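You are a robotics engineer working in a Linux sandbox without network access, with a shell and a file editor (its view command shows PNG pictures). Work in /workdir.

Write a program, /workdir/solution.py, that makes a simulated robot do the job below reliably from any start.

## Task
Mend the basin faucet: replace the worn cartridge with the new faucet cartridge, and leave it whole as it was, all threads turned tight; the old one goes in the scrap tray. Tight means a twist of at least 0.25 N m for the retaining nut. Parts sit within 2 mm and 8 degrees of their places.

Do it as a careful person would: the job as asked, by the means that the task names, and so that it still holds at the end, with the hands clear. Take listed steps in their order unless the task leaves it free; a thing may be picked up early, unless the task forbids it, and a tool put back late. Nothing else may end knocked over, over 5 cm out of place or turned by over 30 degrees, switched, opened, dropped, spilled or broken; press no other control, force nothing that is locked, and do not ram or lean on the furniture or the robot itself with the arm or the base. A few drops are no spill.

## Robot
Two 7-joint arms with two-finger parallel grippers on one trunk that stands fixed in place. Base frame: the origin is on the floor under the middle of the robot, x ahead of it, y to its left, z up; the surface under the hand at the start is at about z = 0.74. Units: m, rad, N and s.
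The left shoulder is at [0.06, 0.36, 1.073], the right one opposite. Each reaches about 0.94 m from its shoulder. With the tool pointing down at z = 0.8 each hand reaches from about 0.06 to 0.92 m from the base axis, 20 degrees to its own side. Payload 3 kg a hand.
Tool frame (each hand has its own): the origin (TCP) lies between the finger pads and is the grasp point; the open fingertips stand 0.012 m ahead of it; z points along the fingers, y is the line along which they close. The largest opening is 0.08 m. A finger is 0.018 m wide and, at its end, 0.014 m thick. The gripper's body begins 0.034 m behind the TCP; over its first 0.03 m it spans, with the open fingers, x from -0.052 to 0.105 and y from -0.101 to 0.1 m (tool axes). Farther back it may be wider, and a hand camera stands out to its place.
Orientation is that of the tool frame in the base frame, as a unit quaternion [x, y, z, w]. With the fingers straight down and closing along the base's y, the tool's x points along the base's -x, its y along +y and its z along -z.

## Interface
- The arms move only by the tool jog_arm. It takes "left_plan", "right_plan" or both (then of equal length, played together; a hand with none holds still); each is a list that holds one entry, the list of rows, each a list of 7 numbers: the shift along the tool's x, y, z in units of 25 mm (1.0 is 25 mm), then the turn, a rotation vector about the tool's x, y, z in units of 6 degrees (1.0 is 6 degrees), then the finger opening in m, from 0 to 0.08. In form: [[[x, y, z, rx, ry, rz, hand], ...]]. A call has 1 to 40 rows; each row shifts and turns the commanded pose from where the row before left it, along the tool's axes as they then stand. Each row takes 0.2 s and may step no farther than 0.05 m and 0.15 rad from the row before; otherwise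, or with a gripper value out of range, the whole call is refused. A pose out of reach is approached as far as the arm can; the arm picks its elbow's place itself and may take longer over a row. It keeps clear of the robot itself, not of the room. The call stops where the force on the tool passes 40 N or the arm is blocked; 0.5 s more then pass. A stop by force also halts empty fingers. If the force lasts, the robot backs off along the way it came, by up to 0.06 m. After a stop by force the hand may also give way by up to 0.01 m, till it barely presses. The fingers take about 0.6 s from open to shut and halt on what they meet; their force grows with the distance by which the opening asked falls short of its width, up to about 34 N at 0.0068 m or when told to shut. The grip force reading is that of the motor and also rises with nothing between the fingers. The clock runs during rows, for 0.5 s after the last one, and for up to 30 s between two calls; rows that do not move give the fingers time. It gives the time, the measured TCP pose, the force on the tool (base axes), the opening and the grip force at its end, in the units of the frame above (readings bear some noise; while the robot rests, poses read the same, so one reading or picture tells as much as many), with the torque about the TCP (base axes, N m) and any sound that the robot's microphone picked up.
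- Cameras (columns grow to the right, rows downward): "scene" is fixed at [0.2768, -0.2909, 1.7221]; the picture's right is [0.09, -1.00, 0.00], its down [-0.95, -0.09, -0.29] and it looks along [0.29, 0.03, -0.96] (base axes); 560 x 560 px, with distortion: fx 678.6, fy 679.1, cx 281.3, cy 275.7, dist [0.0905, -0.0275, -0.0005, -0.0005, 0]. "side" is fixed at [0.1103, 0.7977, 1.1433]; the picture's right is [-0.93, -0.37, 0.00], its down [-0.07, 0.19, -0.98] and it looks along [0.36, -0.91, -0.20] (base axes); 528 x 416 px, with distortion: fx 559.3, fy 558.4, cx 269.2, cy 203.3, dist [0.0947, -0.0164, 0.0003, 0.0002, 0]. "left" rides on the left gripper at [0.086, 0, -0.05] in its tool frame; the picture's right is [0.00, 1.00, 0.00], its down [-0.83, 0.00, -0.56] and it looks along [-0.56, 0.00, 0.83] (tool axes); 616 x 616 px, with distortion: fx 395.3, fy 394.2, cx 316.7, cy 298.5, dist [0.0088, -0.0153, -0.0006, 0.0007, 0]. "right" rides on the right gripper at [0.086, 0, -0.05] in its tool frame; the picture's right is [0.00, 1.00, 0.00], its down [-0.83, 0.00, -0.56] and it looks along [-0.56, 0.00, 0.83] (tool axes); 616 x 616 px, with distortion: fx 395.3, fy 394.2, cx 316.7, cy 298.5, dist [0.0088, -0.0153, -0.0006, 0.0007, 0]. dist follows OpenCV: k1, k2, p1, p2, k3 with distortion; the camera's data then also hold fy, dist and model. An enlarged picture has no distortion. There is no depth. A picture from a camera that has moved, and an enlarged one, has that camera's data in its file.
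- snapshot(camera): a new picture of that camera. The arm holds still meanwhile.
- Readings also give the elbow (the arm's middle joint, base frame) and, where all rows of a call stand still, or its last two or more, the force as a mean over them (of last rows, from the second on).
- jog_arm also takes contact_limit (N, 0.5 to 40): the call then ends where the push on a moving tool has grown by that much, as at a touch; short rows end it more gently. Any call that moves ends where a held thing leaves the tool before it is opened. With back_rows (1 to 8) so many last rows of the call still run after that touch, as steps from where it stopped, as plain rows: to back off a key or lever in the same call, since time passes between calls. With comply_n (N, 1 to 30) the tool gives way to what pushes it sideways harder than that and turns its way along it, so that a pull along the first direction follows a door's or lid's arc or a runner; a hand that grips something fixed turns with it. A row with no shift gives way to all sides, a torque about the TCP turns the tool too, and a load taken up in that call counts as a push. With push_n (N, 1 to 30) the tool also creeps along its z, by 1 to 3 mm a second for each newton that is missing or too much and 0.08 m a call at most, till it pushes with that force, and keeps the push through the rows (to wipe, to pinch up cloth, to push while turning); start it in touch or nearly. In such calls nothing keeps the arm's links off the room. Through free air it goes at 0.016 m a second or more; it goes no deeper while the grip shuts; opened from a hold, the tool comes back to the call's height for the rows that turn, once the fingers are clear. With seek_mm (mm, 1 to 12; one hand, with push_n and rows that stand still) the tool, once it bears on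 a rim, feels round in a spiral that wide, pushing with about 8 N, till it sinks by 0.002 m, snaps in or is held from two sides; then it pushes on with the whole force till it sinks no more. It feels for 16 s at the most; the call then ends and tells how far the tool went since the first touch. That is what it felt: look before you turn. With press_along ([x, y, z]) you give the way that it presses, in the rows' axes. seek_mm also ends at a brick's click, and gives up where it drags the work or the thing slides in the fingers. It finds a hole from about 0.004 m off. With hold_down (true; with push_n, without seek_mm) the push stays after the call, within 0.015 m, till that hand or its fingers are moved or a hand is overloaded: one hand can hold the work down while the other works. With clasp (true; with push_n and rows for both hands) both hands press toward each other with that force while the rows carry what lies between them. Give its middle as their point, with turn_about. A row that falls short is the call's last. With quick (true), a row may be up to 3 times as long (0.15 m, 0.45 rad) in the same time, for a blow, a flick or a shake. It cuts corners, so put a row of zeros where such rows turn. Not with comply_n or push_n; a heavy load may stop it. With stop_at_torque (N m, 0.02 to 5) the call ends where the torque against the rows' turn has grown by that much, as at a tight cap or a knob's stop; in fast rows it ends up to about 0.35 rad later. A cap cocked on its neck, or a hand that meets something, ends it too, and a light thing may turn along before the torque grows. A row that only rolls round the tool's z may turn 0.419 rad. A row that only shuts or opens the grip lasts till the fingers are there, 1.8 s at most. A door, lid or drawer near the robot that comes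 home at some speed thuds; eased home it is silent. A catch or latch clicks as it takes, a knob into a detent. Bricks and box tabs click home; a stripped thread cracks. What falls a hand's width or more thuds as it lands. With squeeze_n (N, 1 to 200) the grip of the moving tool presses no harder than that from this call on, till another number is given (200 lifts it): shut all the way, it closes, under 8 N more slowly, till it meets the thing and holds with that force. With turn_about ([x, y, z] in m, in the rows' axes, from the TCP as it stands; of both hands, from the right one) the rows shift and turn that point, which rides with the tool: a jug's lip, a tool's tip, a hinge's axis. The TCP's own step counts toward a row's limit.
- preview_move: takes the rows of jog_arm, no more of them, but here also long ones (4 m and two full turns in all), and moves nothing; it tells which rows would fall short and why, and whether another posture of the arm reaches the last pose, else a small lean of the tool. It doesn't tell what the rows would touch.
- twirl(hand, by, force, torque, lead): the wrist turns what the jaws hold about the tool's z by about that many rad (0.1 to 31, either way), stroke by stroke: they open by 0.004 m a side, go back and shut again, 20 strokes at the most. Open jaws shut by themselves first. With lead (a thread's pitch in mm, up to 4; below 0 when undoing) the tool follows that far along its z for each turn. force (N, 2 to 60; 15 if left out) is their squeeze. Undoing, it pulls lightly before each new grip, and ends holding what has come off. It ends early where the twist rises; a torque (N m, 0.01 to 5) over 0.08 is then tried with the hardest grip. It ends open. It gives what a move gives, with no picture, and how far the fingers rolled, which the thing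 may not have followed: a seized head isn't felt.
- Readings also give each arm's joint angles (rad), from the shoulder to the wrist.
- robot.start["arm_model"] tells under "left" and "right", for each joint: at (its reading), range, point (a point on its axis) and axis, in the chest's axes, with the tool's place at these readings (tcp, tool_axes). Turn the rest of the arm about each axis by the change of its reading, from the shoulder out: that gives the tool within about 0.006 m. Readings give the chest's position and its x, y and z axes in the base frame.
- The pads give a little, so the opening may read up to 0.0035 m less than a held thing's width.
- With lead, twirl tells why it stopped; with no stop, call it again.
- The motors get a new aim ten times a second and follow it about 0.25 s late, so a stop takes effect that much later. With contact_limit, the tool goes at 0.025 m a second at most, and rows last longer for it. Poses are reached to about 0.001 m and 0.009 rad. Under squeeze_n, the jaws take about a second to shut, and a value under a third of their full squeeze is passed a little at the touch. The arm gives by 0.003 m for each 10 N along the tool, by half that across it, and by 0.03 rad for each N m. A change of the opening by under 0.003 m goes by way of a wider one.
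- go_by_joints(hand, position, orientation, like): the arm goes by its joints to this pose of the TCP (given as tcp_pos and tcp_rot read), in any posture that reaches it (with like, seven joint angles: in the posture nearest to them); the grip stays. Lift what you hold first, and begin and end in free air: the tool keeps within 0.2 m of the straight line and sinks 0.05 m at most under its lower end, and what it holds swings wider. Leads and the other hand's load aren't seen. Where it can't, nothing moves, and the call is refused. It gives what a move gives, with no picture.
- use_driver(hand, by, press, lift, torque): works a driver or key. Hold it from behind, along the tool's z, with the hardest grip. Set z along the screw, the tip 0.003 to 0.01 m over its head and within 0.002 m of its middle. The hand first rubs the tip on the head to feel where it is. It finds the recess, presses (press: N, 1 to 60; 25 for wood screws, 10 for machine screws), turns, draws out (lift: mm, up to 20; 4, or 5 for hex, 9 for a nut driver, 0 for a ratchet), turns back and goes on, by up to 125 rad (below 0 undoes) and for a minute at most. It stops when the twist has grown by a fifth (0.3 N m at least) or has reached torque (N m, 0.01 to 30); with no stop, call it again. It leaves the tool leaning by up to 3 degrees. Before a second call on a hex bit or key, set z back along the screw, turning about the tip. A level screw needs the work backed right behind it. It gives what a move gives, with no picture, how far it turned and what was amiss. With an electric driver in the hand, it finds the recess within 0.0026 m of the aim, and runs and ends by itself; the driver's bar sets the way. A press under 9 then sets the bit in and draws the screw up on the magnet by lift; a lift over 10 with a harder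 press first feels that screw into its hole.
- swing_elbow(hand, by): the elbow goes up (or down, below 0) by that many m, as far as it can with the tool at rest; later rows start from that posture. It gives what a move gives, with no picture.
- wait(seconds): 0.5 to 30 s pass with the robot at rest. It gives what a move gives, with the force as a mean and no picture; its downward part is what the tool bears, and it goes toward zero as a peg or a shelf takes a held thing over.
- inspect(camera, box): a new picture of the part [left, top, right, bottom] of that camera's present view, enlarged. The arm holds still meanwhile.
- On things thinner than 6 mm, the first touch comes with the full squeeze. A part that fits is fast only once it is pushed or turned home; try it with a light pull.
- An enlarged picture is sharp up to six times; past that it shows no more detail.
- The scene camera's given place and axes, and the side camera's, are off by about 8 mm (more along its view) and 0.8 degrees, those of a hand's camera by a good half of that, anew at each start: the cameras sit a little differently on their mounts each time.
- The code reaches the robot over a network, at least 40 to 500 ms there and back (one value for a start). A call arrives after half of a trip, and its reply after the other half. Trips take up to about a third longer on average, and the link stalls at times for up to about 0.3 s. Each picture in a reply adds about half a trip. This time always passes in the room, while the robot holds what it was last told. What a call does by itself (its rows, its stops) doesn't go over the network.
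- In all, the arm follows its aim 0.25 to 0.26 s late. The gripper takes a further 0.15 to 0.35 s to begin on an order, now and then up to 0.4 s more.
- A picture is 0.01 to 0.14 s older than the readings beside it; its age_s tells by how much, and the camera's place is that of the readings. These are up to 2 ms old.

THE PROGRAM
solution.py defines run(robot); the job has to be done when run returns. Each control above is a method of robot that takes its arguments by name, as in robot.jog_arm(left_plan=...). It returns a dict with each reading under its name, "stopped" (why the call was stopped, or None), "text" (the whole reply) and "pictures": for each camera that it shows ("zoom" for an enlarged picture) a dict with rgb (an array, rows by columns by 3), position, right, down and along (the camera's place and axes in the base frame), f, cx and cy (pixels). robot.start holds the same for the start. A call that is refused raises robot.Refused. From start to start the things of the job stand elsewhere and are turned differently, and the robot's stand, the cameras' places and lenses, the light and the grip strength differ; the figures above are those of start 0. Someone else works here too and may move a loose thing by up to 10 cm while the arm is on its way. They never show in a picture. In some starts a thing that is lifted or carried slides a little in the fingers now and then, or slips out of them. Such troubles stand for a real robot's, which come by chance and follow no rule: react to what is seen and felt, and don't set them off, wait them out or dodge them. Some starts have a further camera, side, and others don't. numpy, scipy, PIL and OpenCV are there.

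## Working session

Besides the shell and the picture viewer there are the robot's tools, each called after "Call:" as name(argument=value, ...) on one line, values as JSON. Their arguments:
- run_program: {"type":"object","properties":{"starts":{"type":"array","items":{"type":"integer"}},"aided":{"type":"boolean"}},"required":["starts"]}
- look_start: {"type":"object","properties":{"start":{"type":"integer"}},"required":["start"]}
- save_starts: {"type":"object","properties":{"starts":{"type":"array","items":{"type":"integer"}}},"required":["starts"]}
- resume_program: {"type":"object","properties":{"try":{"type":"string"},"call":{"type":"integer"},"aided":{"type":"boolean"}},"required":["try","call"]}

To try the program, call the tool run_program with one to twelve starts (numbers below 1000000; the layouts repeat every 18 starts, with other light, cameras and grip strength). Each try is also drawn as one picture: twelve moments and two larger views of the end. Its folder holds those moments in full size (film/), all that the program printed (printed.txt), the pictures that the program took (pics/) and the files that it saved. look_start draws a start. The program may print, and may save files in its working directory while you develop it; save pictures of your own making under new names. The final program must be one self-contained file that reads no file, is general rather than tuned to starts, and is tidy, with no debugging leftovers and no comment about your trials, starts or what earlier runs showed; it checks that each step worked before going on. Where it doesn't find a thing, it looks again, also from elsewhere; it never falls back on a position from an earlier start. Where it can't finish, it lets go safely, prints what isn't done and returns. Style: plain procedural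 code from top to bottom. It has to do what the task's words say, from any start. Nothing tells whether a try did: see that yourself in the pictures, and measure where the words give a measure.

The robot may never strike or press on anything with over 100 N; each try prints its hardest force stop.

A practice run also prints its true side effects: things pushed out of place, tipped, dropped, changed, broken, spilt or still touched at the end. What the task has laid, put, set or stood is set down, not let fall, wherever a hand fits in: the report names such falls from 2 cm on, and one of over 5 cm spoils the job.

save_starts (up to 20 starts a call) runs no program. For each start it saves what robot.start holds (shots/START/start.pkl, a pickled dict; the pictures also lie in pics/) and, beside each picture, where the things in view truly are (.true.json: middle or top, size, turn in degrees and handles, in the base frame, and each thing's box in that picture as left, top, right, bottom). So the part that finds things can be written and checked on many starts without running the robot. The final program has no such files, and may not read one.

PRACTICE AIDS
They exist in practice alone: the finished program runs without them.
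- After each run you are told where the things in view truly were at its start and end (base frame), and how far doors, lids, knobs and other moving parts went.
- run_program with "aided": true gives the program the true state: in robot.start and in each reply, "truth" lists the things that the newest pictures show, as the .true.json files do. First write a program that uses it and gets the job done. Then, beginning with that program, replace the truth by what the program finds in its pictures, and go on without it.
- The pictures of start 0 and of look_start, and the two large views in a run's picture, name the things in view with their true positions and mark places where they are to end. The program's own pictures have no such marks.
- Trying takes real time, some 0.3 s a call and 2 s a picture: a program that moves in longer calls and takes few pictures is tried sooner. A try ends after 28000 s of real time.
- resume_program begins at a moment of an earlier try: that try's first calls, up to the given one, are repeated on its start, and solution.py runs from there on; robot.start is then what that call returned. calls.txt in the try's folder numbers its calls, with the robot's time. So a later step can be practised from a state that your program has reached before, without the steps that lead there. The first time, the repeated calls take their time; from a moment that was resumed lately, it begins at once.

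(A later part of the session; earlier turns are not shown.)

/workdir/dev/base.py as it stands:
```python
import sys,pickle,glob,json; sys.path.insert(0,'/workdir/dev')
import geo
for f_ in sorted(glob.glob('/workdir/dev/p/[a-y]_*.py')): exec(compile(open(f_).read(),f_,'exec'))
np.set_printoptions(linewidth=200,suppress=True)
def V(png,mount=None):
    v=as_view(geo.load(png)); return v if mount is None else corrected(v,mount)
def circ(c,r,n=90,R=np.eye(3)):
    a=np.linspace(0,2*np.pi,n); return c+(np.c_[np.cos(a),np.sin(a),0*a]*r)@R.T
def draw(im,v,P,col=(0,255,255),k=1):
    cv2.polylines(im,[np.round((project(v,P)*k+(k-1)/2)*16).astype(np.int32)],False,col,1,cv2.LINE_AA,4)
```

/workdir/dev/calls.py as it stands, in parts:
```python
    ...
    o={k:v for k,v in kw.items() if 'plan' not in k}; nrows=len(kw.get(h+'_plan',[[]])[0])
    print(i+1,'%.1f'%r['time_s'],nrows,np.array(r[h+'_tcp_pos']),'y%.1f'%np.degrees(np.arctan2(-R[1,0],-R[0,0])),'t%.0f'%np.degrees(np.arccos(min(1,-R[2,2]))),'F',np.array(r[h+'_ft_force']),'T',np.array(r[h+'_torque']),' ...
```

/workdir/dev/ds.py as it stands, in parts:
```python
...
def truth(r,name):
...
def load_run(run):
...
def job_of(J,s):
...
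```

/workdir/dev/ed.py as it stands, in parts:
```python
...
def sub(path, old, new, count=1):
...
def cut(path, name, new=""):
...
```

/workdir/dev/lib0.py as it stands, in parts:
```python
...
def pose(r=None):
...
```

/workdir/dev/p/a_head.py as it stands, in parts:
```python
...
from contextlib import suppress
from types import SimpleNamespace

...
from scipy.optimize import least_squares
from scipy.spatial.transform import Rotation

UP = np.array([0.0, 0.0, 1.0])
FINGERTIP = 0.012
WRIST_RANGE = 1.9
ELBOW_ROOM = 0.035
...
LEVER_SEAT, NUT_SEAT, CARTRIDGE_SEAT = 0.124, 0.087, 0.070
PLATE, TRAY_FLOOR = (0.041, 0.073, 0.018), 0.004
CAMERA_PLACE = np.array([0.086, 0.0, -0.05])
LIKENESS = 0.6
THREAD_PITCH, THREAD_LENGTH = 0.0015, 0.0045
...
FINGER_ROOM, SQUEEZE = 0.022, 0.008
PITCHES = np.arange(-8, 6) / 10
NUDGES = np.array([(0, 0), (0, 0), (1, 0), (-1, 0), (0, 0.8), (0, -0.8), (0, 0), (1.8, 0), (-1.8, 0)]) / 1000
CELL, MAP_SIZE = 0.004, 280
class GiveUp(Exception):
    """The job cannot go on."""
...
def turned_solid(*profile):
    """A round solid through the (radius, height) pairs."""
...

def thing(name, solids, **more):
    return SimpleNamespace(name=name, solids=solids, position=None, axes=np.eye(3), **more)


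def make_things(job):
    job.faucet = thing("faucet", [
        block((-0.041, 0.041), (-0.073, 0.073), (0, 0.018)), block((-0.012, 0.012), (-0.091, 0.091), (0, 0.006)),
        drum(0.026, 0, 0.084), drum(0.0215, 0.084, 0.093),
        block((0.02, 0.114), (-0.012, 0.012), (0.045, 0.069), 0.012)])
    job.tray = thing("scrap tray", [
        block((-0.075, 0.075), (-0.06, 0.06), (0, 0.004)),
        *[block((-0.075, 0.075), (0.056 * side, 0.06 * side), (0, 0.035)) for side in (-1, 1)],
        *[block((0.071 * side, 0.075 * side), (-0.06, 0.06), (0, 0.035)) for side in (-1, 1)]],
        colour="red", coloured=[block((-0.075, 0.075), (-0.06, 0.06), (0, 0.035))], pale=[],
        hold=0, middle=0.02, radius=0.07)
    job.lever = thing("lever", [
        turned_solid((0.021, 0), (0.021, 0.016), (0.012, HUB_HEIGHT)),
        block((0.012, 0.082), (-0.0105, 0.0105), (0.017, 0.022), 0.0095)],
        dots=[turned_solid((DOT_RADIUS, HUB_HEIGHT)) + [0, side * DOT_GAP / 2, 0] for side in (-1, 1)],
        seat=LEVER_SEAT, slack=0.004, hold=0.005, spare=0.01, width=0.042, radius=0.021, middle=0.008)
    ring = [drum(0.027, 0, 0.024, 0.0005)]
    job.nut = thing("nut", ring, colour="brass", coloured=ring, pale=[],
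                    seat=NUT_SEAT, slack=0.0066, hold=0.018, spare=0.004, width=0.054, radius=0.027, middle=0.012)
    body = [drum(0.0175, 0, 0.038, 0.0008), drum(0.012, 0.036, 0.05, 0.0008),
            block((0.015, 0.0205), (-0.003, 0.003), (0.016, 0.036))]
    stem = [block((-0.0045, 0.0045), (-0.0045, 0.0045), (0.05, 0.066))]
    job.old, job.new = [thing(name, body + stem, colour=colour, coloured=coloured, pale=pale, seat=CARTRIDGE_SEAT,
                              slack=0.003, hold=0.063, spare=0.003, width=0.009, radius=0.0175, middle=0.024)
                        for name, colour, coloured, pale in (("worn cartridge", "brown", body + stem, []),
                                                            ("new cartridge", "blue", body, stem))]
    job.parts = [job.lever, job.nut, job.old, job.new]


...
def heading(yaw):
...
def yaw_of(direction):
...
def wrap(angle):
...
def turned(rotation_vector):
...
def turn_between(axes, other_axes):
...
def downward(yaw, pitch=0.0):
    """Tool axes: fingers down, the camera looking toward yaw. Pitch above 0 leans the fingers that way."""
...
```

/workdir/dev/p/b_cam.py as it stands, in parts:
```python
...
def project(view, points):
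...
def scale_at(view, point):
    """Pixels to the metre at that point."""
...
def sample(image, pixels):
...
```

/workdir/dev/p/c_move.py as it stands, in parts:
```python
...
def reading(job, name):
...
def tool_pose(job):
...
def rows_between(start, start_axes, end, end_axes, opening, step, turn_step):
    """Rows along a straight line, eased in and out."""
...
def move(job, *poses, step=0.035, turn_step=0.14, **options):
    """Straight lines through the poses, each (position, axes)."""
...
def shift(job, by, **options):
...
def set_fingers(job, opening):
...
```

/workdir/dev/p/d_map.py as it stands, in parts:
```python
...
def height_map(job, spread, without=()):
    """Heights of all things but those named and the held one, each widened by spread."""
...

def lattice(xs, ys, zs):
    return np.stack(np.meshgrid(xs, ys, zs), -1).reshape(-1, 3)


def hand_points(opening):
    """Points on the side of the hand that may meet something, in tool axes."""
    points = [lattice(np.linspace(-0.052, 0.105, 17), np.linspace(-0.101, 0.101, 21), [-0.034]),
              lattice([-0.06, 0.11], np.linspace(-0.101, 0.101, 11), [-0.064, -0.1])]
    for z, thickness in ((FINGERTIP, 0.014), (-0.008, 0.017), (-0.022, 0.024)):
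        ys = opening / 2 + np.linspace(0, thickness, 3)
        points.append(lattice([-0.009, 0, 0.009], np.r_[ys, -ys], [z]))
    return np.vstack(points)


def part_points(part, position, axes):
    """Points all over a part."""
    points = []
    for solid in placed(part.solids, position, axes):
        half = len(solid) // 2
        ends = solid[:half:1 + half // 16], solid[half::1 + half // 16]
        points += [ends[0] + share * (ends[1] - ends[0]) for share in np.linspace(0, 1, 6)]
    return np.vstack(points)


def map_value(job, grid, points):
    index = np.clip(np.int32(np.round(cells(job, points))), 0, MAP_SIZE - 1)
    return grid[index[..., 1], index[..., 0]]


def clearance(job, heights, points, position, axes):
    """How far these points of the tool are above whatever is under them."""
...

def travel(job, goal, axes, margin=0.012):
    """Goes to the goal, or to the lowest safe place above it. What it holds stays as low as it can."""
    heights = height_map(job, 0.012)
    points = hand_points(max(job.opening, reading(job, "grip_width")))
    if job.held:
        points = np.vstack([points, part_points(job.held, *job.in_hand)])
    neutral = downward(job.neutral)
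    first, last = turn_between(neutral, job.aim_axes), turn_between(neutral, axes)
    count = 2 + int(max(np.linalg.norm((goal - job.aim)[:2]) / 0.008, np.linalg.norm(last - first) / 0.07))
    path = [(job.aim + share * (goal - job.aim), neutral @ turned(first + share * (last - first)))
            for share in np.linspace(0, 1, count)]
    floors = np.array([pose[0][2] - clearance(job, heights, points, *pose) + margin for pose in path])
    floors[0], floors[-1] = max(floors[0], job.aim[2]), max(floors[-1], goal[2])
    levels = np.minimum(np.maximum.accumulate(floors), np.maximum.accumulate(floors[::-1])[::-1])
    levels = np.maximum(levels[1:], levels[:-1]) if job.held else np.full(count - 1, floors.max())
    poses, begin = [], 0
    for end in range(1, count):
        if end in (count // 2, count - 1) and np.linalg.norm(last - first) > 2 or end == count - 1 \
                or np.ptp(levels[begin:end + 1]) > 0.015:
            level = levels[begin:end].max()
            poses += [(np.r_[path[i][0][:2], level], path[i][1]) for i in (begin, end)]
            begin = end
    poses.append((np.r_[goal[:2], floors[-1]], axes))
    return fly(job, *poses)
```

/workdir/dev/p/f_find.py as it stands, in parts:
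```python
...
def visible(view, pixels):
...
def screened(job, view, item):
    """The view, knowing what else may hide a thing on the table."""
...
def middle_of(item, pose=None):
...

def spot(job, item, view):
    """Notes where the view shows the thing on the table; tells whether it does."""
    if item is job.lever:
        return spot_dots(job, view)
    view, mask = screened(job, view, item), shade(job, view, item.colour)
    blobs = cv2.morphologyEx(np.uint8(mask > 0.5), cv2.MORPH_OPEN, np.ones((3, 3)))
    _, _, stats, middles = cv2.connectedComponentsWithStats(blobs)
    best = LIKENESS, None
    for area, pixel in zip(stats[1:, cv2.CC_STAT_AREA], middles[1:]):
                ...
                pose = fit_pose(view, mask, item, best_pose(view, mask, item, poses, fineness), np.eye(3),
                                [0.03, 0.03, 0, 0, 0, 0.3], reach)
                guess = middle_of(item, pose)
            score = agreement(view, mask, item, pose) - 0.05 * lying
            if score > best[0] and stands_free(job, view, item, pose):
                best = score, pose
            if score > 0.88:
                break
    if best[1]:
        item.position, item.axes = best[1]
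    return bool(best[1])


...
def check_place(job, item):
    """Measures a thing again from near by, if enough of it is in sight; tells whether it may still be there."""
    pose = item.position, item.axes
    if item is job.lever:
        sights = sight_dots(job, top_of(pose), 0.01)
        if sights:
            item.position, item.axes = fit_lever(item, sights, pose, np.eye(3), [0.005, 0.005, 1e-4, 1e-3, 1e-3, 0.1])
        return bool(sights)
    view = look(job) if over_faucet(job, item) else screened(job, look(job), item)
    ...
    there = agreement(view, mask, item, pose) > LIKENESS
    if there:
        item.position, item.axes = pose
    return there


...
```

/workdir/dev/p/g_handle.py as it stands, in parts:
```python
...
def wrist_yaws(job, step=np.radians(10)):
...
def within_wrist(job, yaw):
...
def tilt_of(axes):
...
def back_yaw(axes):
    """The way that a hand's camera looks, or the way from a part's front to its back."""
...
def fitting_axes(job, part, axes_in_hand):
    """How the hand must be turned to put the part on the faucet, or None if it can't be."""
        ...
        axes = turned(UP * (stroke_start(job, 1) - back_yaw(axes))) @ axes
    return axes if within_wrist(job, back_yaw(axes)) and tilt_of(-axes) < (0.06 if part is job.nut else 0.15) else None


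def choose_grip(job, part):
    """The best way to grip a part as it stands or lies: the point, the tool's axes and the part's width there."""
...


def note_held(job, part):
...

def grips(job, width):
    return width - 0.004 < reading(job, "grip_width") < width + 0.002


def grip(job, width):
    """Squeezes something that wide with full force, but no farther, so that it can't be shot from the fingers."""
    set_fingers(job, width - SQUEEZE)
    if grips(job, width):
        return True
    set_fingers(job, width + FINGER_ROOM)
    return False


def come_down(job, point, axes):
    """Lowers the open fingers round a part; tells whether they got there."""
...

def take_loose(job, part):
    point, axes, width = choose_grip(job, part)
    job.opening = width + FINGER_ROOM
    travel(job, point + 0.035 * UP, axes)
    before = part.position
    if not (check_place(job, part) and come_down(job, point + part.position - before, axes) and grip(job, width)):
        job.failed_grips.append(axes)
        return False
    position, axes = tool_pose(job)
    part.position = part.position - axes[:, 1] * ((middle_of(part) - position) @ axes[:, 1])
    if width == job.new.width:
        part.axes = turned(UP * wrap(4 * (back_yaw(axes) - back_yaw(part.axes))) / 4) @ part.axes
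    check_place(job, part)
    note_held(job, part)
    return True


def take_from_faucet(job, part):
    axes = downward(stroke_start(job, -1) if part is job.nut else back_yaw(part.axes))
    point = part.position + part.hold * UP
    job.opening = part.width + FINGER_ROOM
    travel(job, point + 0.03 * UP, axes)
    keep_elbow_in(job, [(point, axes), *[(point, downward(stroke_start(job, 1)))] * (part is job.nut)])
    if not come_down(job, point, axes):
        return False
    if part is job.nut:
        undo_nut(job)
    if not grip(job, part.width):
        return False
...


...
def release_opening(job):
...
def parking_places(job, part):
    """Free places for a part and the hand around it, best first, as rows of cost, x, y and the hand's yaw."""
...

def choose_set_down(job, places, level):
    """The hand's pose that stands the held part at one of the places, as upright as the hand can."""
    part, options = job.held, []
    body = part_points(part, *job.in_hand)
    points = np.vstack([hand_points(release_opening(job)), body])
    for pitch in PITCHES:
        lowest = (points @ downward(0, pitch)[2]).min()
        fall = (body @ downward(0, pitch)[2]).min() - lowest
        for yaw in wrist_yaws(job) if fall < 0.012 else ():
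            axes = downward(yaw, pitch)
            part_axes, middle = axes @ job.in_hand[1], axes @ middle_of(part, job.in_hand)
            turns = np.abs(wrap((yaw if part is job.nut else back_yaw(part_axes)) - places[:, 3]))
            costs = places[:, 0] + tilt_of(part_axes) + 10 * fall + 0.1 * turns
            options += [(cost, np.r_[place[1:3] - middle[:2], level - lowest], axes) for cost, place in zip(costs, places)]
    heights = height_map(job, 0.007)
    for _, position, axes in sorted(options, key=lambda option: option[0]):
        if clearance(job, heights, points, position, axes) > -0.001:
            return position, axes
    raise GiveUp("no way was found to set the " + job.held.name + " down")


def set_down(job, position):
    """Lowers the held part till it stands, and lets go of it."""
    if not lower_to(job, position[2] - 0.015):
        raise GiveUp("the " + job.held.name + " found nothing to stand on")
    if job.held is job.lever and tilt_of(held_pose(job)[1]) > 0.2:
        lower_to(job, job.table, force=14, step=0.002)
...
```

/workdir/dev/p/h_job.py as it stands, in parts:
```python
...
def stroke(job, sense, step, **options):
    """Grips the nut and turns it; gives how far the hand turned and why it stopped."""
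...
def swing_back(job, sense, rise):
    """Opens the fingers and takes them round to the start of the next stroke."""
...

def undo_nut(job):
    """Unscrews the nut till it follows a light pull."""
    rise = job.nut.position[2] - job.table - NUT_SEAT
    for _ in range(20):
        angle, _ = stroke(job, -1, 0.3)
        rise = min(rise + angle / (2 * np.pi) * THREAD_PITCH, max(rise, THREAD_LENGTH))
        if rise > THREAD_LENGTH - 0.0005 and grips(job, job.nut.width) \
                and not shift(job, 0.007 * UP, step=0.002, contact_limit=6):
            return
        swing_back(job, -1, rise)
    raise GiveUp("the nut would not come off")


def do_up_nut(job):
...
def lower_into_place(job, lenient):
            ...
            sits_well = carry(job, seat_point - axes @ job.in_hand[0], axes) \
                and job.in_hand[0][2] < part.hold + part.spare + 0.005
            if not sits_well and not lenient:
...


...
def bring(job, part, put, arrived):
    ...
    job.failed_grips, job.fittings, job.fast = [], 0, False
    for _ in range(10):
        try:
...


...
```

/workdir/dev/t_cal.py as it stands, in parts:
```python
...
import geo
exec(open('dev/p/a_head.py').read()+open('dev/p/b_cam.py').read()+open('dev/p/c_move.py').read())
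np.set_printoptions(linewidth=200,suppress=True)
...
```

```bash
cd /workdir && cp -r dev/p dev/p_v2 && cat > /tmp/e1.py <<'E'
exec(open('/workdir/dev/ed.py').read())
sub('a_head.py','from scipy.spatial.transform import Rotation','from scipy.spatial import ConvexHull\nfrom scipy.spatial.transform import Rotation')
sub('a_head.py','PITCHES = np.arange(-8, 6) / 10','PITCHES = np.arange(-9, 7) / 10')
sub('a_head.py','CAMERA_PLACE = np.array([0.086, 0.0, -0.05])\n','''UNDER_SPOUT = np.array([[(0.03, -0.013, 0), (0.115, 0.013, 0.05)]])
CAMERA_PLACE = np.array([0.086, 0.0, -0.05])
HAND = [[(-0.024, -0.101, -0.06), (0.024, 0.101, -0.034)], [(-0.032, -0.104, -0.12), (0.032, 0.104, -0.06)],
        [(-0.053, -0.015, -0.085), (-0.03, 0.015, -0.046)], [(0.03, -0.015, -0.1), (0.108, 0.015, -0.052)],
        [(-0.06, -0.06, -0.22), (0.06, 0.06, -0.12)]]
''')
sub('a_head.py','''def thing(name, solids, **more):
    return SimpleNamespace(name=name, solids=solids, position=None, axes=np.eye(3), **more)
''','''def lattice(xs, ys, zs):
    return np.stack(np.meshgrid(xs, ys, zs), -1).reshape(-1, 3)


def filling(low, high, spacing):
    """Points all through the box with these corners."""
    return lattice(*map(np.linspace, low, high, 2 + np.int32((high - low) / spacing)))


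def skin(solid):
    """Points all over a solid."""
    points, faces = filling(solid.min(0), solid.max(0), 0.005), ConvexHull(solid).equations
    depth = (points @ faces[:, :3].T + faces[:, 3]).max(1)
    return np.vstack([solid, points[(depth < 1e-6) & (depth > -0.003)]])


def thing(name, solids, **more):
    return SimpleNamespace(name=name, solids=solids, points=np.vstack([skin(solid) for solid in solids]),
                           position=None, axes=np.eye(3), **more)
''')
sub('a_head.py','seat=LEVER_SEAT, slack=0.004, hold=0.005, spare=0.01, width=0.042, radius=0.021, middle=0.008)',
 'seat=LEVER_SEAT, slack=0.004, hold=0.005, spare=0.012, sides=12, width=0.042, radius=0.021, middle=0.008)')
sub('a_head.py','''pale=[],
                    seat=NUT_SEAT, slack=0.0066, hold=0.018, spare=0.004, width''','''pale=[], seat=NUT_SEAT,
                    slack=0.0066, hold=0.018, spare=0.004, sides=36, width''')
sub('a_head.py','hold=0.063, spare=0.003, width','hold=0.063, spare=0.003, sides=4, width')

cut('d_map.py','lattice')
cut('d_map.py','hand_points','''
def hand_boxes(narrow, wide):
    """The hand as boxes in tool axes, each given by two corners; its fingers cover these openings."""
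    layers = (0.009, 0.014, -0.008, FINGERTIP), (0.0105, 0.02, -0.019, -0.008), (0.0105, 0.026, -0.034, -0.019)
    return np.sort(HAND + [[(-half, side * narrow / 2, back), (half, side * (wide / 2 + thickness), front)]
                           for side in (-1, 1) for half, thickness, back, front in layers], axis=1)


def hand_points(opening):
    return np.vstack([filling(*box, [0.012, 0.012, 1]) for box in hand_boxes(opening, opening)])


def gap(boxes, points):
    """The least distance between boxes and points."""
    return np.sqrt((np.maximum(np.maximum(boxes[:, :1] - points, points - boxes[:, 1:]), 0) ** 2).sum(2).min())
''')
cut('d_map.py','part_points','''
def part_points(part, position, axes):
    return position + part.points @ axes.T


def surroundings(job, part):
    """Points on all that stands round a part."""
    rows, columns = 2 * np.array(np.nonzero(job.heights[::2, ::2]))
    tops = np.c_[job.corner + CELL * np.c_[columns, rows], job.heights[rows, columns]]
    points = np.vstack([tops * [1, 1, share] + UP * job.table for share in (0.3, 0.65, 1)]
                       + [part_points(item, item.position, item.axes)
                          for item in (job.faucet, job.tray, *job.parts) if item is not part])
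    return points[np.linalg.norm((points - part.position)[:, :2], axis=1) < 0.22]
''')
sub('d_map.py','''def travel(job''','''def reachable(job, position, axes):
    """Whether the arm can take the hand there, with its wrist off what stands beside the robot."""
    if (position - 0.2 * axes[:, 2] - job.top) @ job.outward > max((position - job.top) @ job.outward + 0.03, 0.13):
        return False
    rows = rows_between(job.aim, job.aim_axes, position, axes, job.opening, 4, 4)
    plan = [[[float(value) for value in row] for row in rows]]
    return "every row is in reach" in job.robot.preview_move(**{job.hand + "_plan": plan})["text"]


def travel(job''')
sub('d_map.py','''    rows = rows_between(job.aim, job.aim_axes, position, axes, job.opening, 4, 4)
    plan = [[[float(value) for value in row] for row in rows]]
    return "every row is in reach" in job.robot.preview_move(**{job.hand + "_plan": plan})["text"]
''','''    row = np.r_[(position - job.aim) @ job.aim_axes / 0.025, turn_between(job.aim_axes, axes) / np.radians(6), job.opening]
    return "every row is in reach" in job.robot.preview_move(**{job.hand + "_plan": [[row.tolist()]]})["text"]
''')

cut('g_handle.py','choose_grip','''
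def grip_options(job, part):
    """Ways to grip a part as it stands or lies, the handiest first. Each has a way to come in sideways, or none."""
    axis = part.axes[:, 2]
    point, width = part.position + part.hold * axis, part.width
    yaws = back_yaw(part.axes) + np.arange(part.sides) * 2 * np.pi / part.sides
    if np.hypot(*axis[:2]) > (0.6 if part.sides == 4 else 0.17):
        yaws = yaw_of(axis) + np.array([0, np.pi])
        if part is not job.lever:
            point, width = middle_of(part), 2 * part.radius
    elif part is job.nut:
        point = middle_of(part) + UP * (part.hold - part.middle)
    level, hand = part_points(part, part.position, part.axes)[:, 2].min(), hand_points(width)
    options = []
    for yaw in (yaw for yaw in yaws if within_wrist(job, yaw)):
        for pitch in PITCHES:
            axes = downward(yaw, pitch)
            least_rise = max(level + 0.0015 - point[2] - (hand @ axes[2]).min(), 0)
            cost = 0.2 * abs(pitch) + 0.01 * abs(wrap(yaw - job.neutral))
            cost += 0.4 * sum(np.linalg.norm(turn_between(axes, other)) < 0.35 for other in job.failed_grips)
            if part is not job.old:
                fitting = fitting_axes(job, part, axes.T @ part.axes)
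                cost += 1 if fitting is None else 0.05 * abs(wrap(back_yaw(fitting) - job.yaw)) + tilt_of(-fitting)
                cost += min(tilt_of(downward(yaw, later) @ axes.T @ part.axes) for later in PITCHES)
            ways = [np.zeros(3)] + [0.014 * UP - 0.06 * np.sign(pitch) * heading(yaw)] * int(abs(pitch) > 0.25)
            options += [SimpleNamespace(cost=cost + 10 * rise + 5 * np.linalg.norm(way) + 30 * (FINGER_ROOM - room),
                                        point=point + rise * UP, axes=axes, width=width, opening=width + room, way=way)
                        for rise in (least_rise, part.spare) for way in ways for room in (FINGER_ROOM, 0.011)
                        if least_rise <= part.spare]
    return sorted(options, key=lambda option: option.cost)


def grip_room(job, part, option, around):
    """How near the hand comes to something on its way to that grip; none if the part can't come out that way."""
    own = part_points(part, part.position, part.axes)
    boxes = hand_boxes(option.width + 0.009, option.opening)
    if gap(UNDER_SPOUT, (own + option.way - job.faucet.position) @ job.faucet.axes) == 0 \\
            or gap(boxes, (own - option.point) @ option.axes) == 0:
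        return 0
    room = 0.004
    for offset in [share * option.way for share in (0, 0.25, 0.5, 0.75) if option.way.any()] \\
            + [option.way + height * UP for height in np.arange(0, 0.1, 0.008)]:
        room = room and min(room, gap(boxes, (around - option.point - offset) @ option.axes))
    return room


def choose_grip(job, part):
    around, best = surroundings(job, part), (np.inf, None)
    for option in grip_options(job, part):
        if option.cost < best[0]:
            room = grip_room(job, part, option, around)
            cost = option.cost + 400 * (0.004 - room)
            if room > 0.0005 and cost < best[0] and reachable(job, option.point, option.axes):
                best = cost, option
    if not best[1]:
        raise GiveUp("the fingers can't get at the " + part.name)
    return best[1]
''')
cut('g_handle.py','grips','''
def grips(job, width):
    return abs(reading(job, "grip_width") - width) < 0.004
''')
cut('g_handle.py','grip','''
def grip(job, width):
    """Squeezes something that wide with full force, but no farther, so that it can't be shot from the fingers."""
    opening = job.opening
    set_fingers(job, width - SQUEEZE)
    if grips(job, width):
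        return True
    set_fingers(job, opening)
    return False
''')
cut('g_handle.py','take_loose','''
def take_loose(job, part):
    chosen = choose_grip(job, part)
    job.opening = chosen.opening
    travel(job, chosen.point + chosen.way + 0.035 * UP, chosen.axes)
    middle, axis = middle_of(part), part.axes[:, 2]
    there = check_place(job, part)
    if part.axes[:, 2] @ axis < 0:
        return False
    job.failed_grips.append(chosen.axes)
    if not (there and come_down(job, chosen.point + chosen.way + middle_of(part) - middle, chosen.axes)):
        return False
    way_out = job.aim, job.aim_axes
    if chosen.way.any():
        shift(job, -chosen.way, step=0.004, contact_limit=5)
    gripped = grip(job, chosen.width)
    if gripped:
        job.failed_grips.clear()
        position, axes = tool_pose(job)
        part.position = part.position - axes[:, 1] * ((middle_of(part) - position) @ axes[:, 1])
        if chosen.width == job.new.width:
            part.axes = turned(UP * wrap(4 * (back_yaw(axes) - back_yaw(part.axes))) / 4) @ part.axes
        check_place(job, part)
        note_held(job, part)
    if chosen.way.any():
        move(job, way_out, step=0.004, contact_limit=12)
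    return gripped
''')
sub('g_handle.py','''    for _, position, axes in sorted(options, key=lambda option: option[0]):
        if clearance(job, heights, points, position, axes) > -0.001:
''','''    for _, position, axes in sorted(options, key=lambda option: option[0]):
        if clearance(job, heights, points, position, axes) > -0.001 and reachable(job, position, axes):
''')
sub('g_handle.py','''            costs = places[:, 0] + tilt_of(part_axes) + 10 * fall + 0.1 * turns
''','''            costs = places[:, 0] + 10 * fall + 0.1 * turns + (abs(pitch) if part is job.old else tilt_of(part_axes))
''')

cut('h_job.py','undo_nut','''
def undo_nut(job):
    """Unscrews the nut till it follows a pull. Near the thread's end, where it may stick, it is turned gently."""
    rise = job.nut.position[2] - job.table - NUT_SEAT
    for _ in range(20):
        angle, _ = stroke(job, -1, 0.135, stop_at_torque=0.3) if rise > THREAD_LENGTH - 0.001 else stroke(job, -1, 0.3)
        rise = min(rise + angle / (2 * np.pi) * THREAD_PITCH, max(rise, THREAD_LENGTH))
        if rise > THREAD_LENGTH - 0.0005 and grips(job, job.nut.width) \\
                and not shift(job, 0.007 * UP, step=0.001, contact_limit=15):
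            return
        swing_back(job, -1, rise)
    raise GiveUp("the nut would not come off")
''')
sub('h_job.py','for _ in range(10):','for _ in range(14):')

sub('f_find.py','''def spot(job, item, view):''','''def other_end_up(item, pose):
    axes = pose[1] * [1, -1, -1]
    return middle_of(item, pose) - item.middle * axes[:, 2], axes


def bore_edge(view, nut):
    """How strongly an edge runs round in the nut's nearer face, or None if too little of that face shows."""
    sight = view.position - middle_of(nut)
    facing = sight @ nut.axes[:, 2] / np.linalg.norm(sight)
    rings = np.array([turned_solid((radius, nut.middle * (1 + np.sign(facing)))) for radius in np.linspace(0.017, 0.0245, 16)])
    pixels = project(view, nut.position + rings @ nut.axes.T)
    shown = visible(view, pixels[0]) & visible(view, pixels[-1])
    if abs(facing) < 0.35 or shown.mean() < 0.4:
        return None
    values = np.log(sample(cv2.GaussianBlur(np.float32(view.rgb[..., 0]), (0, 0), 1), pixels[:, shown]) + 10)
    return np.median(np.abs(values[3:] - values[:-3]).max(0))


def note_pose(job, view, item, pose):
    """Notes where a thing is. The nut is taken to have the same end up as before, unless the view shows the other."""
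    reverse = item is job.nut and pose[1][:, 2] @ item.axes[:, 2] < 0
    item.position, item.axes = other_end_up(item, pose) if reverse else pose
    edge = bore_edge(view, item) if item is job.nut else None
    if edge is not None and (edge > BORE_EDGE) == ((view.position - middle_of(item)) @ item.axes[:, 2] > 0):
        item.position, item.axes = other_end_up(item, (item.position, item.axes))


def spot(job, item, view):''')
sub('f_find.py','''    if best[1]:
        item.position, item.axes = best[1]
''','''    if best[1]:
        note_pose(job, view, item, best[1])
''')
sub('f_find.py','''    if there:
        item.position, item.axes = pose
''','''    if there:
        note_pose(job, view, item, pose)
''')
sub('a_head.py','LIKENESS = 0.6','LIKENESS, BORE_EDGE = 0.6, 0.08')
E
python3 /tmp/e1.py && cat > dev/t_face.py <<'E'
exec(open('/workdir/dev/ds.py').read())
import sys
for run in sys.argv[1:]:
    S,J=load_run(run); res={}
    for s in S:
        if s.cam!=J['hand'] or s.state is None or s.state['things']['nut'][0] is None: continue
        t=truth(s.reply,'nut')
        if not t or t[0][2]>0.78: continue
        job=job_of(J,s); n=job.nut; n.position,n.axes=t[0]+np.random.randn(3)*[.0006,.0006,.0003],t[1]
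        v=screened(job,s.view,n)
        if scale_at(v,n.position)<1400 or 10<t[2]<170: continue
        e=bore_edge(v,n)
        if e is not None: res.setdefault(t[2]>90,[]).append((round(float(e),3),s.i))
    print(run,{k:(len(v),sorted(v)[:2],sorted(v)[-3:]) for k,v in res.items()})
E
python3 dev/t_face.py runs/026_start* runs/022_start{3,4,10,13}
```

```text
runs/026_start1 {False: (18, [(0.002, 234), (0.003, 215)], [(0.017, 245), (0.018, 211), (0.028, 185)])}
runs/026_start2 {False: (18, [(0.008, 147), (0.011, 99)], [(0.017, 218), (0.017, 228), (0.054, 149)])}
runs/026_start5 {True: (54, [(0.327, 356), (0.335, 338)], [(0.766, 418), (0.769, 336), (0.771, 354)])}
runs/026_start7 {False: (14, [(0.009, 107), (0.01, 106)], [(0.014, 162), (0.014, 163), (0.018, 97)])}
runs/026_start8 {False: (16, [(0.003, 137), (0.009, 144)], [(0.014, 97), (0.014, 98), (0.014, 141)])}
runs/026_start9 {False: (9, [(0.012, 147), (0.013, 101)], [(0.017, 99), (0.017, 100), (0.02, 154)])}
runs/022_start3 {False: (10, [(0.002, 110), (0.002, 111)], [(0.011, 93), (0.013, 133), (0.013, 134)])}
runs/022_start4 {False: (10, [(0.009, 111), (0.011, 135)], [(0.016, 131), (0.016, 132), (0.016, 139)])}
runs/022_start10 {False: (8, [(0.011, 91), (0.012, 93)], [(0.015, 135), (0.016, 130), (0.025, 139)])}
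runs/022_start13 {False: (16, [(0.009, 170), (0.012, 128)], [(0.022, 150), (0.023, 132), (0.034, 154)])}
```

```bash
cd /workdir && sed -i 's/LIKENESS, BORE_EDGE = 0.6, 0.08/LIKENESS, BORE_EDGE = 0.6, 0.15/' dev/p/a_head.py && cat > dev/t_grip.py <<'E'
exec(open('/workdir/dev/ds.py').read())
import time
def setup(run,i):
    S,J=load_run(run); s=[s for s in S if s.i==i][0]; job=job_of(J,s)
    fa=job.faucet; tmp=SimpleNamespace(); make_things(tmp); fa.points=tmp.faucet.points
    job.robot=SimpleNamespace(preview_move=lambda **k:{"text":"every row is in reach"}); job.failed_grips=[]
    return job
def put(job,part,x,y,rot=(0,0,0),yaw=0,level=0):
    a=job.faucet.axes@turned(UP*yaw)@turned(np.array(rot,float))
    low=(part.points@a.T)[:,2].min()
    m=job.faucet.position+job.faucet.axes@[x/1000,y/1000,0]
    p=m-part.middle*a[:,2]; p[2]=job.table+level-low
    part.position,part.axes=p,a
def tell(job,part,tag):
    t=time.time()
    try:
        o=choose_grip(job,part)
        pitch=np.degrees(np.arcsin(o.axes[:,2]@heading(back_yaw(o.axes))))
        s="yaw %.0f pitch %.0f way %s open %.3f z %.4f cost %.2f room %.4f"%(np.degrees(back_yaw(o.axes)),pitch,o.way.round(3),o.opening-o.width,o.point[2]-job.table,o.cost,grip_room(job,part,o,surroundings(job,part)))
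        t1=time.time()-t
        if o.cost>0.9:
            job.held,job.in_hand=part,(o.axes.T@(part.position-o.point),o.axes.T@part.axes)
            job.last=dict(job.last); job.last[job.hand+'_grip_width']=o.width
            places=parking_places(job,part); places = places[np.unique(np.int32(np.geomspace(1, len(places), 60))) - 1]
            p,a=choose_set_down(job,places,job.table); job.held=None
            s+=" | down %s yaw %.0f pitch %.0f -> tilt %.0f"%(((p-job.faucet.position)@job.faucet.axes).round(3),np.degrees(back_yaw(a)),np.degrees(np.arcsin(a[:,2]@heading(back_yaw(a)))),np.degrees(tilt_of(a@job.in_hand[1])))
    except GiveUp as e: s=str(e); t1=0; job.held=None
    print(tag,s,"%.1fs %.1fs"%(t1,time.time()-t))
if __name__=="__main__":
    job=setup('runs/026_start2',153); print([len(p.points) for p in job.parts+[job.tray,job.faucet]],len(hand_points(0.05)))
    n=job.nut
    for x,y in ((152,72),(101,4),(92,-67),(120,0),(80,0),(70,0),(70,-30),(70,-50),(0,-102)):
        put(job,n,x,y); tell(job,n,"nut %d %d"%(x,y))
    put(job,n,160,-60,(np.pi,0,0)); tell(job,n,"nut flipped")
    for yaw in (0,1,2,3): put(job,n,160,-60,(0,np.pi/2,0),yaw); tell(job,n,"nut lying %d"%yaw)
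    put(job,n,152,72)
    L=job.lever; tell(job,L,"lever"); keep=L.position,L.axes
    for tag,rot in (("flipped",(0,np.radians(172),0)),("side",(np.pi/2,0,0)),("side2",(-np.pi/2,0,0))):
        for yaw in (0,2): put(job,L,130,-100,rot,yaw); tell(job,L,"lever %s %d"%(tag,yaw))
    put(job,L,100,0,yaw=0); tell(job,L,"lever under spout")
    put(job,L,100,-50,yaw=1.57); tell(job,L,"lever handle under spout")
    L.position,L.axes=keep
    c=job.new
    put(job,c,160,-60); tell(job,c,"new")
    put(job,c,100,-32); tell(job,c,"new by spout")
    for yaw in (0,1,2,3): put(job,c,160,-60,(0,np.pi/2,0),yaw,-0.003); tell(job,c,"new lying %d"%yaw)
E
python3 dev/t_grip.py
```

```text
[340, 352, 573, 573, 3792, 3074] 978
nut 152 72 yaw 0 pitch 0 way [0. 0. 0.] open 0.022 z 0.0180 cost 0.04 room 0.0040 0.4s 0.4s
nut 101 4 the fingers can't get at the nut 0.0s 3.2s
nut 92 -67 yaw -60 pitch 0 way [0. 0. 0.] open 0.022 z 0.0180 cost 0.05 room 0.0018 1.5s 1.5s
nut 120 0 yaw 110 pitch -52 way [-0.021  0.056  0.014] open 0.022 z 0.0220 cost 1.55 room 0.0027 | down [ 0.152 -0.113  0.022] yaw 65 pitch -52 -> tilt 0 3.9s 6.8s
nut 80 0 the fingers can't get at the nut 0.0s 2.8s
nut 70 0 the fingers can't get at the nut 0.0s 3.0s
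nut 70 -30 the fingers can't get at the nut 0.0s 2.9s
nut 70 -50 the fingers can't get at the nut 0.0s 9.8s
nut 0 -102 yaw -100 pitch 0 way [0. 0. 0.] open 0.022 z 0.0220 cost 0.10 room 0.0040 0.9s 0.9s
nut flipped yaw 0 pitch 34 way [0. 0. 0.] open 0.022 z 0.0196 cost 2.78 room 0.0040 | down [ 0.148 -0.119  0.028] yaw 65 pitch -52 -> tilt 94 0.4s 3.3s
nut lying 0 yaw 0 pitch 34 way [0. 0. 0.] open 0.022 z 0.0270 cost 1.19 room 0.0040 | down [ 0.152 -0.113  0.015] yaw 75 pitch -52 -> tilt 4 0.1s 2.9s
nut lying 1 yaw 58 pitch -52 way [0. 0. 0.] open 0.022 z 0.0310 cost 2.80 room 0.0035 | down [ 0.119 -0.137  0.031] yaw 45 pitch -52 -> tilt 90 0.6s 3.5s
nut lying 2 yaw -65 pitch -11 way [0. 0. 0.] open 0.022 z 0.0270 cost 1.82 room 0.0040 | down [ 0.096 -0.088  0.027] yaw -55 pitch 34 -> tilt 44 0.3s 3.1s
nut lying 3 yaw -8 pitch -11 way [0. 0. 0.] open 0.022 z 0.0270 cost 1.81 room 0.0040 | down [ 0.096 -0.088  0.027] yaw -55 pitch 34 -> tilt 44 0.2s 3.1s
lever yaw 74 pitch 0 way [0. 0. 0.] open 0.022 z 0.0135 cost 0.10 room 0.0040 0.2s 0.2s
lever flipped 0 yaw 0 pitch 34 way [0. 0. 0.] open 0.022 z 0.0377 cost 2.62 room 0.0040 | down [ 0.052 -0.137  0.08 ] yaw 5 pitch -52 -> tilt 86 0.2s 3.0s
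lever flipped 2 yaw 85 pitch 34 way [0. 0. 0.] open 0.022 z 0.0377 cost 2.65 room 0.0040 | down [ 0.052 -0.137  0.075] yaw 5 pitch -52 -> tilt 87 0.2s 3.1s
lever side 0 yaw -90 pitch 34 way [0. 0. 0.] open 0.022 z 0.0330 cost 1.33 room 0.0040 | down [ 0.141 -0.11   0.015] yaw 25 pitch -52 -> tilt 4 0.1s 3.0s
lever side 2 yaw 25 pitch -52 way [0. 0. 0.] open 0.022 z 0.0210 cost 2.75 room 0.0026 | down [ 0.128 -0.166  0.021] yaw -105 pitch -52 -> tilt 90 1.3s 4.1s
lever side2 0 yaw -90 pitch -23 way [0. 0. 0.] open 0.022 z 0.0210 cost 1.67 room 0.0040 | down [ 0.135 -0.082  0.018] yaw -105 pitch 34 -> tilt 33 0.8s 3.7s
lever side2 2 the fingers can't get at the lever 0.0s 0.7s
lever under spout the fingers can't get at the lever 0.0s 0.3s
lever handle under spout yaw -60 pitch 23 way [-0.03   0.052  0.014] open 0.022 z 0.0161 cost 1.51 room 0.0040 | down [ 0.144 -0.097  0.016] yaw -65 pitch 23 -> tilt 0 0.6s 3.4s
new yaw 0 pitch 0 way [0. 0. 0.] open 0.022 z 0.0630 cost 0.00 room 0.0040 0.1s 0.1s
new by spout yaw 90 pitch 0 way [0. 0. 0.] open 0.022 z 0.0630 cost 0.09 room 0.0040 0.1s 0.1s
new lying 0 yaw 0 pitch 34 way [0. 0. 0.] open 0.022 z 0.0175 cost 1.19 room 0.0040 | down [ 0.096 -0.056  0.025] yaw 75 pitch -52 -> tilt 4 0.1s 3.3s
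new lying 1 yaw 58 pitch -52 way [0. 0. 0.] open 0.022 z 0.0175 cost 2.76 room 0.0035 | down [ 0.168 -0.049  0.02 ] yaw 75 pitch -52 -> tilt 90 0.6s 3.9s
new lying 2 yaw -65 pitch -11 way [0. 0. 0.] open 0.022 z 0.0175 cost 1.82 room 0.0040 | down [ 0.096 -0.056  0.029] yaw -95 pitch 34 -> tilt 44 0.2s 3.5s
new lying 3 yaw -8 pitch -11 way [0. 0. 0.] open 0.022 z 0.0175 cost 1.81 room 0.0040 | down [ 0.096 -0.056  0.029] yaw -95 pitch 34 -> tilt 44 0.2s 3.3s
```

```bash
cd /workdir && cat > /tmp/e2.py <<'E'
exec(open('/workdir/dev/ed.py').read())
sub('a_head.py','PITCHES = np.arange(-9, 7) / 10','PITCHES = np.arange(-10, 7) / 10')
sub('a_head.py','WRIST_RANGE = 1.9','WRIST_RANGE, WRIST_LIMIT = 1.9, 2.7')
sub('a_head.py','hold=0.018, spare=0.004','hold=0.018, spare=0.006')
sub('a_head.py','hold=0.063, spare=0.003','hold=0.063, spare=0.004')
sub('h_job.py','part.hold + part.spare + 0.005','part.hold + part.spare + 0.004')
cut('g_handle.py','within_wrist','''
def wrist_turn(job, yaw):
    return abs(wrap(yaw - job.neutral))
''')
sub('g_handle.py','''    return axes if within_wrist(job, back_yaw(axes)) and tilt_of(-axes) < (0.06 if part is job.nut else 0.15) else None
''','''    upright = tilt_of(-axes) < (0.06 if part is job.nut else 0.15)
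    return axes if upright and wrist_turn(job, back_yaw(axes)) < WRIST_RANGE + 0.01 else None


def unrest(part, axes):
    """How badly a part comes to rest if let go so: below 1 it will stand, at 1 it lies flat, above 1 it tumbles."""
    tilt = tilt_of(axes)
    if tilt < 0.7 * np.arctan2(part.radius, part.middle):
        return tilt
    return 1 + abs(tilt - np.pi / 2) + 30 * max(part.middle * axes[2, 2] - (part.points @ axes[2]).min() - part.radius, 0)
''')
cut('g_handle.py','grip_options','''
def grip_places(job, part):
    """Where the fingers go on a part as it stands or lies, its width there, and the yaws that the hand may have."""
    axis = part.axes[:, 2]
    point = part.position + part.hold * axis
    if np.hypot(*axis[:2]) > (0.6 if part.sides == 4 else 0.17):
        across = yaw_of(axis) + np.array([0, np.pi])
        return (point, part.width, across) if part is job.lever else (middle_of(part), 2 * part.radius, across)
    if part is job.nut:
        point = middle_of(part) + UP * (part.hold - part.middle)
    return point, part.width, back_yaw(part.axes) + np.arange(part.sides) * 2 * np.pi / part.sides


def grip_cost(job, part, yaw, pitch):
    """Low for a hand that is at ease and can put the part on the faucet, or at least stand it up."""
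    axes = downward(yaw, pitch)
    cost = 0.2 * abs(pitch) + 0.01 * wrist_turn(job, yaw) + max(wrist_turn(job, yaw) - WRIST_RANGE, 0)
    cost += 0.4 * sum(np.linalg.norm(turn_between(axes, other)) < 0.35 for other in job.failed_grips)
    if part is job.old:
        return cost
    fitting = fitting_axes(job, part, axes.T @ part.axes)
    cost += 1 if fitting is None else 0.05 * abs(wrap(back_yaw(fitting) - job.yaw)) + tilt_of(-fitting)
    return cost + min(unrest(part, downward(yaw, later) @ axes.T @ part.axes) for later in PITCHES)


def grip_options(job, part):
    """Ways to grip a part, the handiest first. A leaning hand may come in sideways and grip short of the middle."""
    point, width, yaws = grip_places(job, part)
    level, hand = part_points(part, part.position, part.axes)[:, 2].min(), hand_points(width)
    options = []
    for yaw, pitch in product(yaws, PITCHES):
        axes, back = downward(yaw, pitch), -np.sign(pitch) * heading(yaw)
        least_rise = max(level + 0.0015 - point[2] - (hand @ axes[2]).min(), 0)
        if least_rise > part.spare or wrist_turn(job, yaw) > WRIST_LIMIT:
            continue
        cost, approaches = grip_cost(job, part, yaw, pitch), [(0, 0 * UP)]
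        if abs(pitch) > 0.25:
            approaches += [(short * part.radius, 0.014 * UP + 0.06 * back) for short in (0, 0.3, 0.55)]
        for (short, way), rise, room in product(approaches, (least_rise, part.spare), (FINGER_ROOM, 0.011)):
            options.append(SimpleNamespace(
                cost=cost + 10 * rise + 40 * short + 0.3 * way.any() + 30 * (FINGER_ROOM - room),
                point=point + rise * UP + short * back, axes=axes, width=width, opening=width + room, way=way))
    return sorted(options, key=lambda option: option.cost)
''')
sub('a_head.py','from types import','from itertools import product\nfrom types import')
sub('g_handle.py','''    return abs(reading(job, "grip_width") - width) < 0.004
''','''    return abs(reading(job, "grip_width") - width) < 0.0045
''')
cut('g_handle.py','choose_set_down','''
def choose_set_down(job, places, level):
    """The hand's pose that stands the held part at one of the places, or lays it where it can be stood up next."""
    part, options = job.held, []
    hand, body = hand_points(release_opening(job)), part_points(part, *job.in_hand)
    points = np.vstack([hand, body])
    for pitch in PITCHES:
        lowest = (points @ downward(0, pitch)[2]).min()
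        fall = (body @ downward(0, pitch)[2]).min() - lowest
        rest = abs(pitch) if part is job.old else unrest(part, downward(0, pitch) @ job.in_hand[1])
        for yaw in wrist_yaws(job) if fall < 0.012 else ():
            axes = downward(yaw, pitch)
            part_axes, middle = axes @ job.in_hand[1], axes @ middle_of(part, job.in_hand)
            next_yaw = yaw_of(-part_axes[:, 2]) if rest >= 1 else None
            turns = np.abs(wrap((yaw if part is job.nut else back_yaw(part_axes)) - places[:, 3]))
            costs = places[:, 0] + rest + 10 * fall + 0.1 * (turns if next_yaw is None else wrist_turn(job, next_yaw))
            options += [(cost, np.r_[place[1:3] - middle[:2], level - lowest], axes, next_yaw)
                        for cost, place in zip(costs, places)]
    heights = height_map(job, 0.007)
    for _, position, axes, next_yaw in sorted(options, key=lambda option: option[0]):
        if clearance(job, heights, points, position, axes) > -0.001 and (
                next_yaw is None or clearance(job, heights, hand, position + 0.01 * UP, downward(next_yaw, PITCHES[-1])) > 0) \\
                and reachable(job, position, axes):
            return position, axes
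    raise GiveUp("no way was found to set the " + job.held.name + " down")
''')
E
python3 /tmp/e2.py && python3 dev/t_grip.py
```

```text
[340, 352, 573, 573, 3792, 3074] 978
nut 152 72 yaw 0 pitch 0 way [0. 0. 0.] open 0.022 z 0.0180 cost 0.04 room 0.0040 0.7s 0.7s
nut 101 4 yaw 110 pitch -57 way [-0.021  0.056  0.014] open 0.022 z 0.0240 cost 1.90 room 0.0040 | down [ 0.151 -0.176  0.024] yaw -5 pitch -57 -> tilt 0 18.0s 22.3s
nut 92 -67 yaw -50 pitch 0 way [0. 0. 0.] open 0.022 z 0.0240 cost 0.11 room 0.0030 3.9s 3.9s
nut 120 0 yaw 100 pitch -57 way [-0.011  0.059  0.014] open 0.022 z 0.0240 cost 1.58 room 0.0040 | down [ 0.152 -0.113  0.024] yaw 75 pitch -57 -> tilt 0 6.3s 11.0s
nut 80 0 yaw 120 pitch -57 way [-0.03   0.052  0.014] open 0.011 z 0.0240 cost 2.63 room 0.0019 | down [ 0.144 -0.175  0.024] yaw -5 pitch -57 -> tilt 0 23.6s 28.1s
nut 70 0 the fingers can't get at the nut 0.0s 22.0s
nut 70 -30 yaw 150 pitch -57 way [-0.052  0.03   0.014] open 0.022 z 0.0212 cost 2.80 room 0.0019 | down [ 0.144 -0.175  0.021] yaw -5 pitch -57 -> tilt 0 18.6s 22.6s
nut 70 -50 yaw -40 pitch 34 way [-0.046  0.038  0.014] open 0.022 z 0.0196 cost 2.04 room 0.0040 | down [ 0.104 -0.101  0.02 ] yaw -55 pitch 34 -> tilt 0 22.5s 26.5s
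nut 0 -102 yaw -100 pitch 0 way [0. 0. 0.] open 0.022 z 0.0240 cost 0.12 room 0.0040 1.9s 1.9s
nut flipped yaw 0 pitch 34 way [0. 0. 0.] open 0.022 z 0.0196 cost 2.18 room 0.0040 | down [ 0.136 -0.169  0.027] yaw 5 pitch -57 -> tilt 88 1.3s 5.0s
nut lying 0 yaw 0 pitch 34 way [0. 0. 0.] open 0.022 z 0.0270 cost 1.15 room 0.0040 | down [ 0.152 -0.113  0.015] yaw 75 pitch -52 -> tilt 4 0.2s 4.6s
nut lying 1 yaw 58 pitch -57 way [0. 0. 0.] open 0.022 z 0.0270 cost 2.21 room 0.0040 | down [ 0.143 -0.169  0.027] yaw 5 pitch -57 -> tilt 90 1.0s 5.5s
nut lying 2 yaw 115 pitch 0 way [0. 0. 0.] open 0.022 z 0.0330 cost 1.68 room 0.0040 | down [ 0.154 -0.176  0.028] yaw -5 pitch -57 -> tilt 33 0.4s 4.9s
nut lying 3 yaw -8 pitch -11 way [0. 0. 0.] open 0.022 z 0.0270 cost 1.81 room 0.0040 | down [ 0.096 -0.088  0.027] yaw -55 pitch 34 -> tilt 44 0.4s 4.5s
lever yaw 74 pitch 0 way [0. 0. 0.] open 0.022 z 0.0135 cost 0.10 room 0.0040 0.3s 0.3s
lever flipped 0 yaw -90 pitch 34 way [0. 0. 0.] open 0.022 z 0.0377 cost 2.17 room 0.0040 | down [ 0.14  -0.153  0.021] yaw -5 pitch -57 -> tilt 88 0.4s 4.5s
lever flipped 2 yaw -5 pitch 34 way [0. 0. 0.] open 0.022 z 0.0377 cost 2.17 room 0.0040 | down [ 0.14  -0.153  0.021] yaw -5 pitch -57 -> tilt 92 0.4s 4.9s
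lever side 0 yaw -90 pitch 23 way [0. 0. 0.] open 0.022 z 0.0210 cost 1.27 room 0.0040 | down [ 0.127 -0.168  0.02 ] yaw -95 pitch -57 -> tilt 10 0.3s 4.8s
lever side 2 yaw 25 pitch -57 way [0. 0. 0.] open 0.022 z 0.0330 cost 2.32 room 0.0040 | down [ 0.116 -0.137  0.033] yaw 5 pitch -57 -> tilt 90 1.1s 5.5s
lever side2 0 yaw -90 pitch -23 way [0. 0. 0.] open 0.022 z 0.0210 cost 1.67 room 0.0040 | down [ 0.135 -0.082  0.018] yaw -105 pitch 34 -> tilt 33 1.7s 5.9s
lever side2 2 the fingers can't get at the lever 0.0s 1.6s
lever under spout the fingers can't get at the lever 0.0s 2.8s
lever handle under spout yaw -60 pitch 23 way [-0.03   0.052  0.014] open 0.022 z 0.0161 cost 1.50 room 0.0040 | down [ 0.144 -0.097  0.016] yaw -65 pitch 23 -> tilt 0 1.0s 4.9s
new yaw 0 pitch 0 way [0. 0. 0.] open 0.022 z 0.0630 cost 0.00 room 0.0040 0.2s 0.2s
new by spout yaw 90 pitch 0 way [0. 0. 0.] open 0.022 z 0.0630 cost 0.09 room 0.0040 0.3s 0.3s
new lying 0 yaw 0 pitch 34 way [0. 0. 0.] open 0.022 z 0.0175 cost 1.15 room 0.0040 | down [ 0.096 -0.056  0.025] yaw 75 pitch -52 -> tilt 4 0.2s 5.2s
new lying 1 yaw 58 pitch -57 way [0. 0. 0.] open 0.022 z 0.0182 cost 2.31 room 0.0040 | down [ 0.136 -0.097  0.022] yaw 85 pitch -52 -> tilt 96 1.1s 6.1s
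new lying 2 yaw -65 pitch 0 way [0. 0. 0.] open 0.022 z 0.0175 cost 2.10 room 0.0040 | down [ 0.136 -0.097  0.02 ] yaw -95 pitch 0 -> tilt 90 0.4s 5.3s
new lying 3 yaw -8 pitch 0 way [0. 0. 0.] open 0.022 z 0.0175 cost 2.09 room 0.0040 | down [ 0.136 -0.097  0.02 ] yaw -95 pitch 0 -> tilt 90 0.4s 5.6s
```

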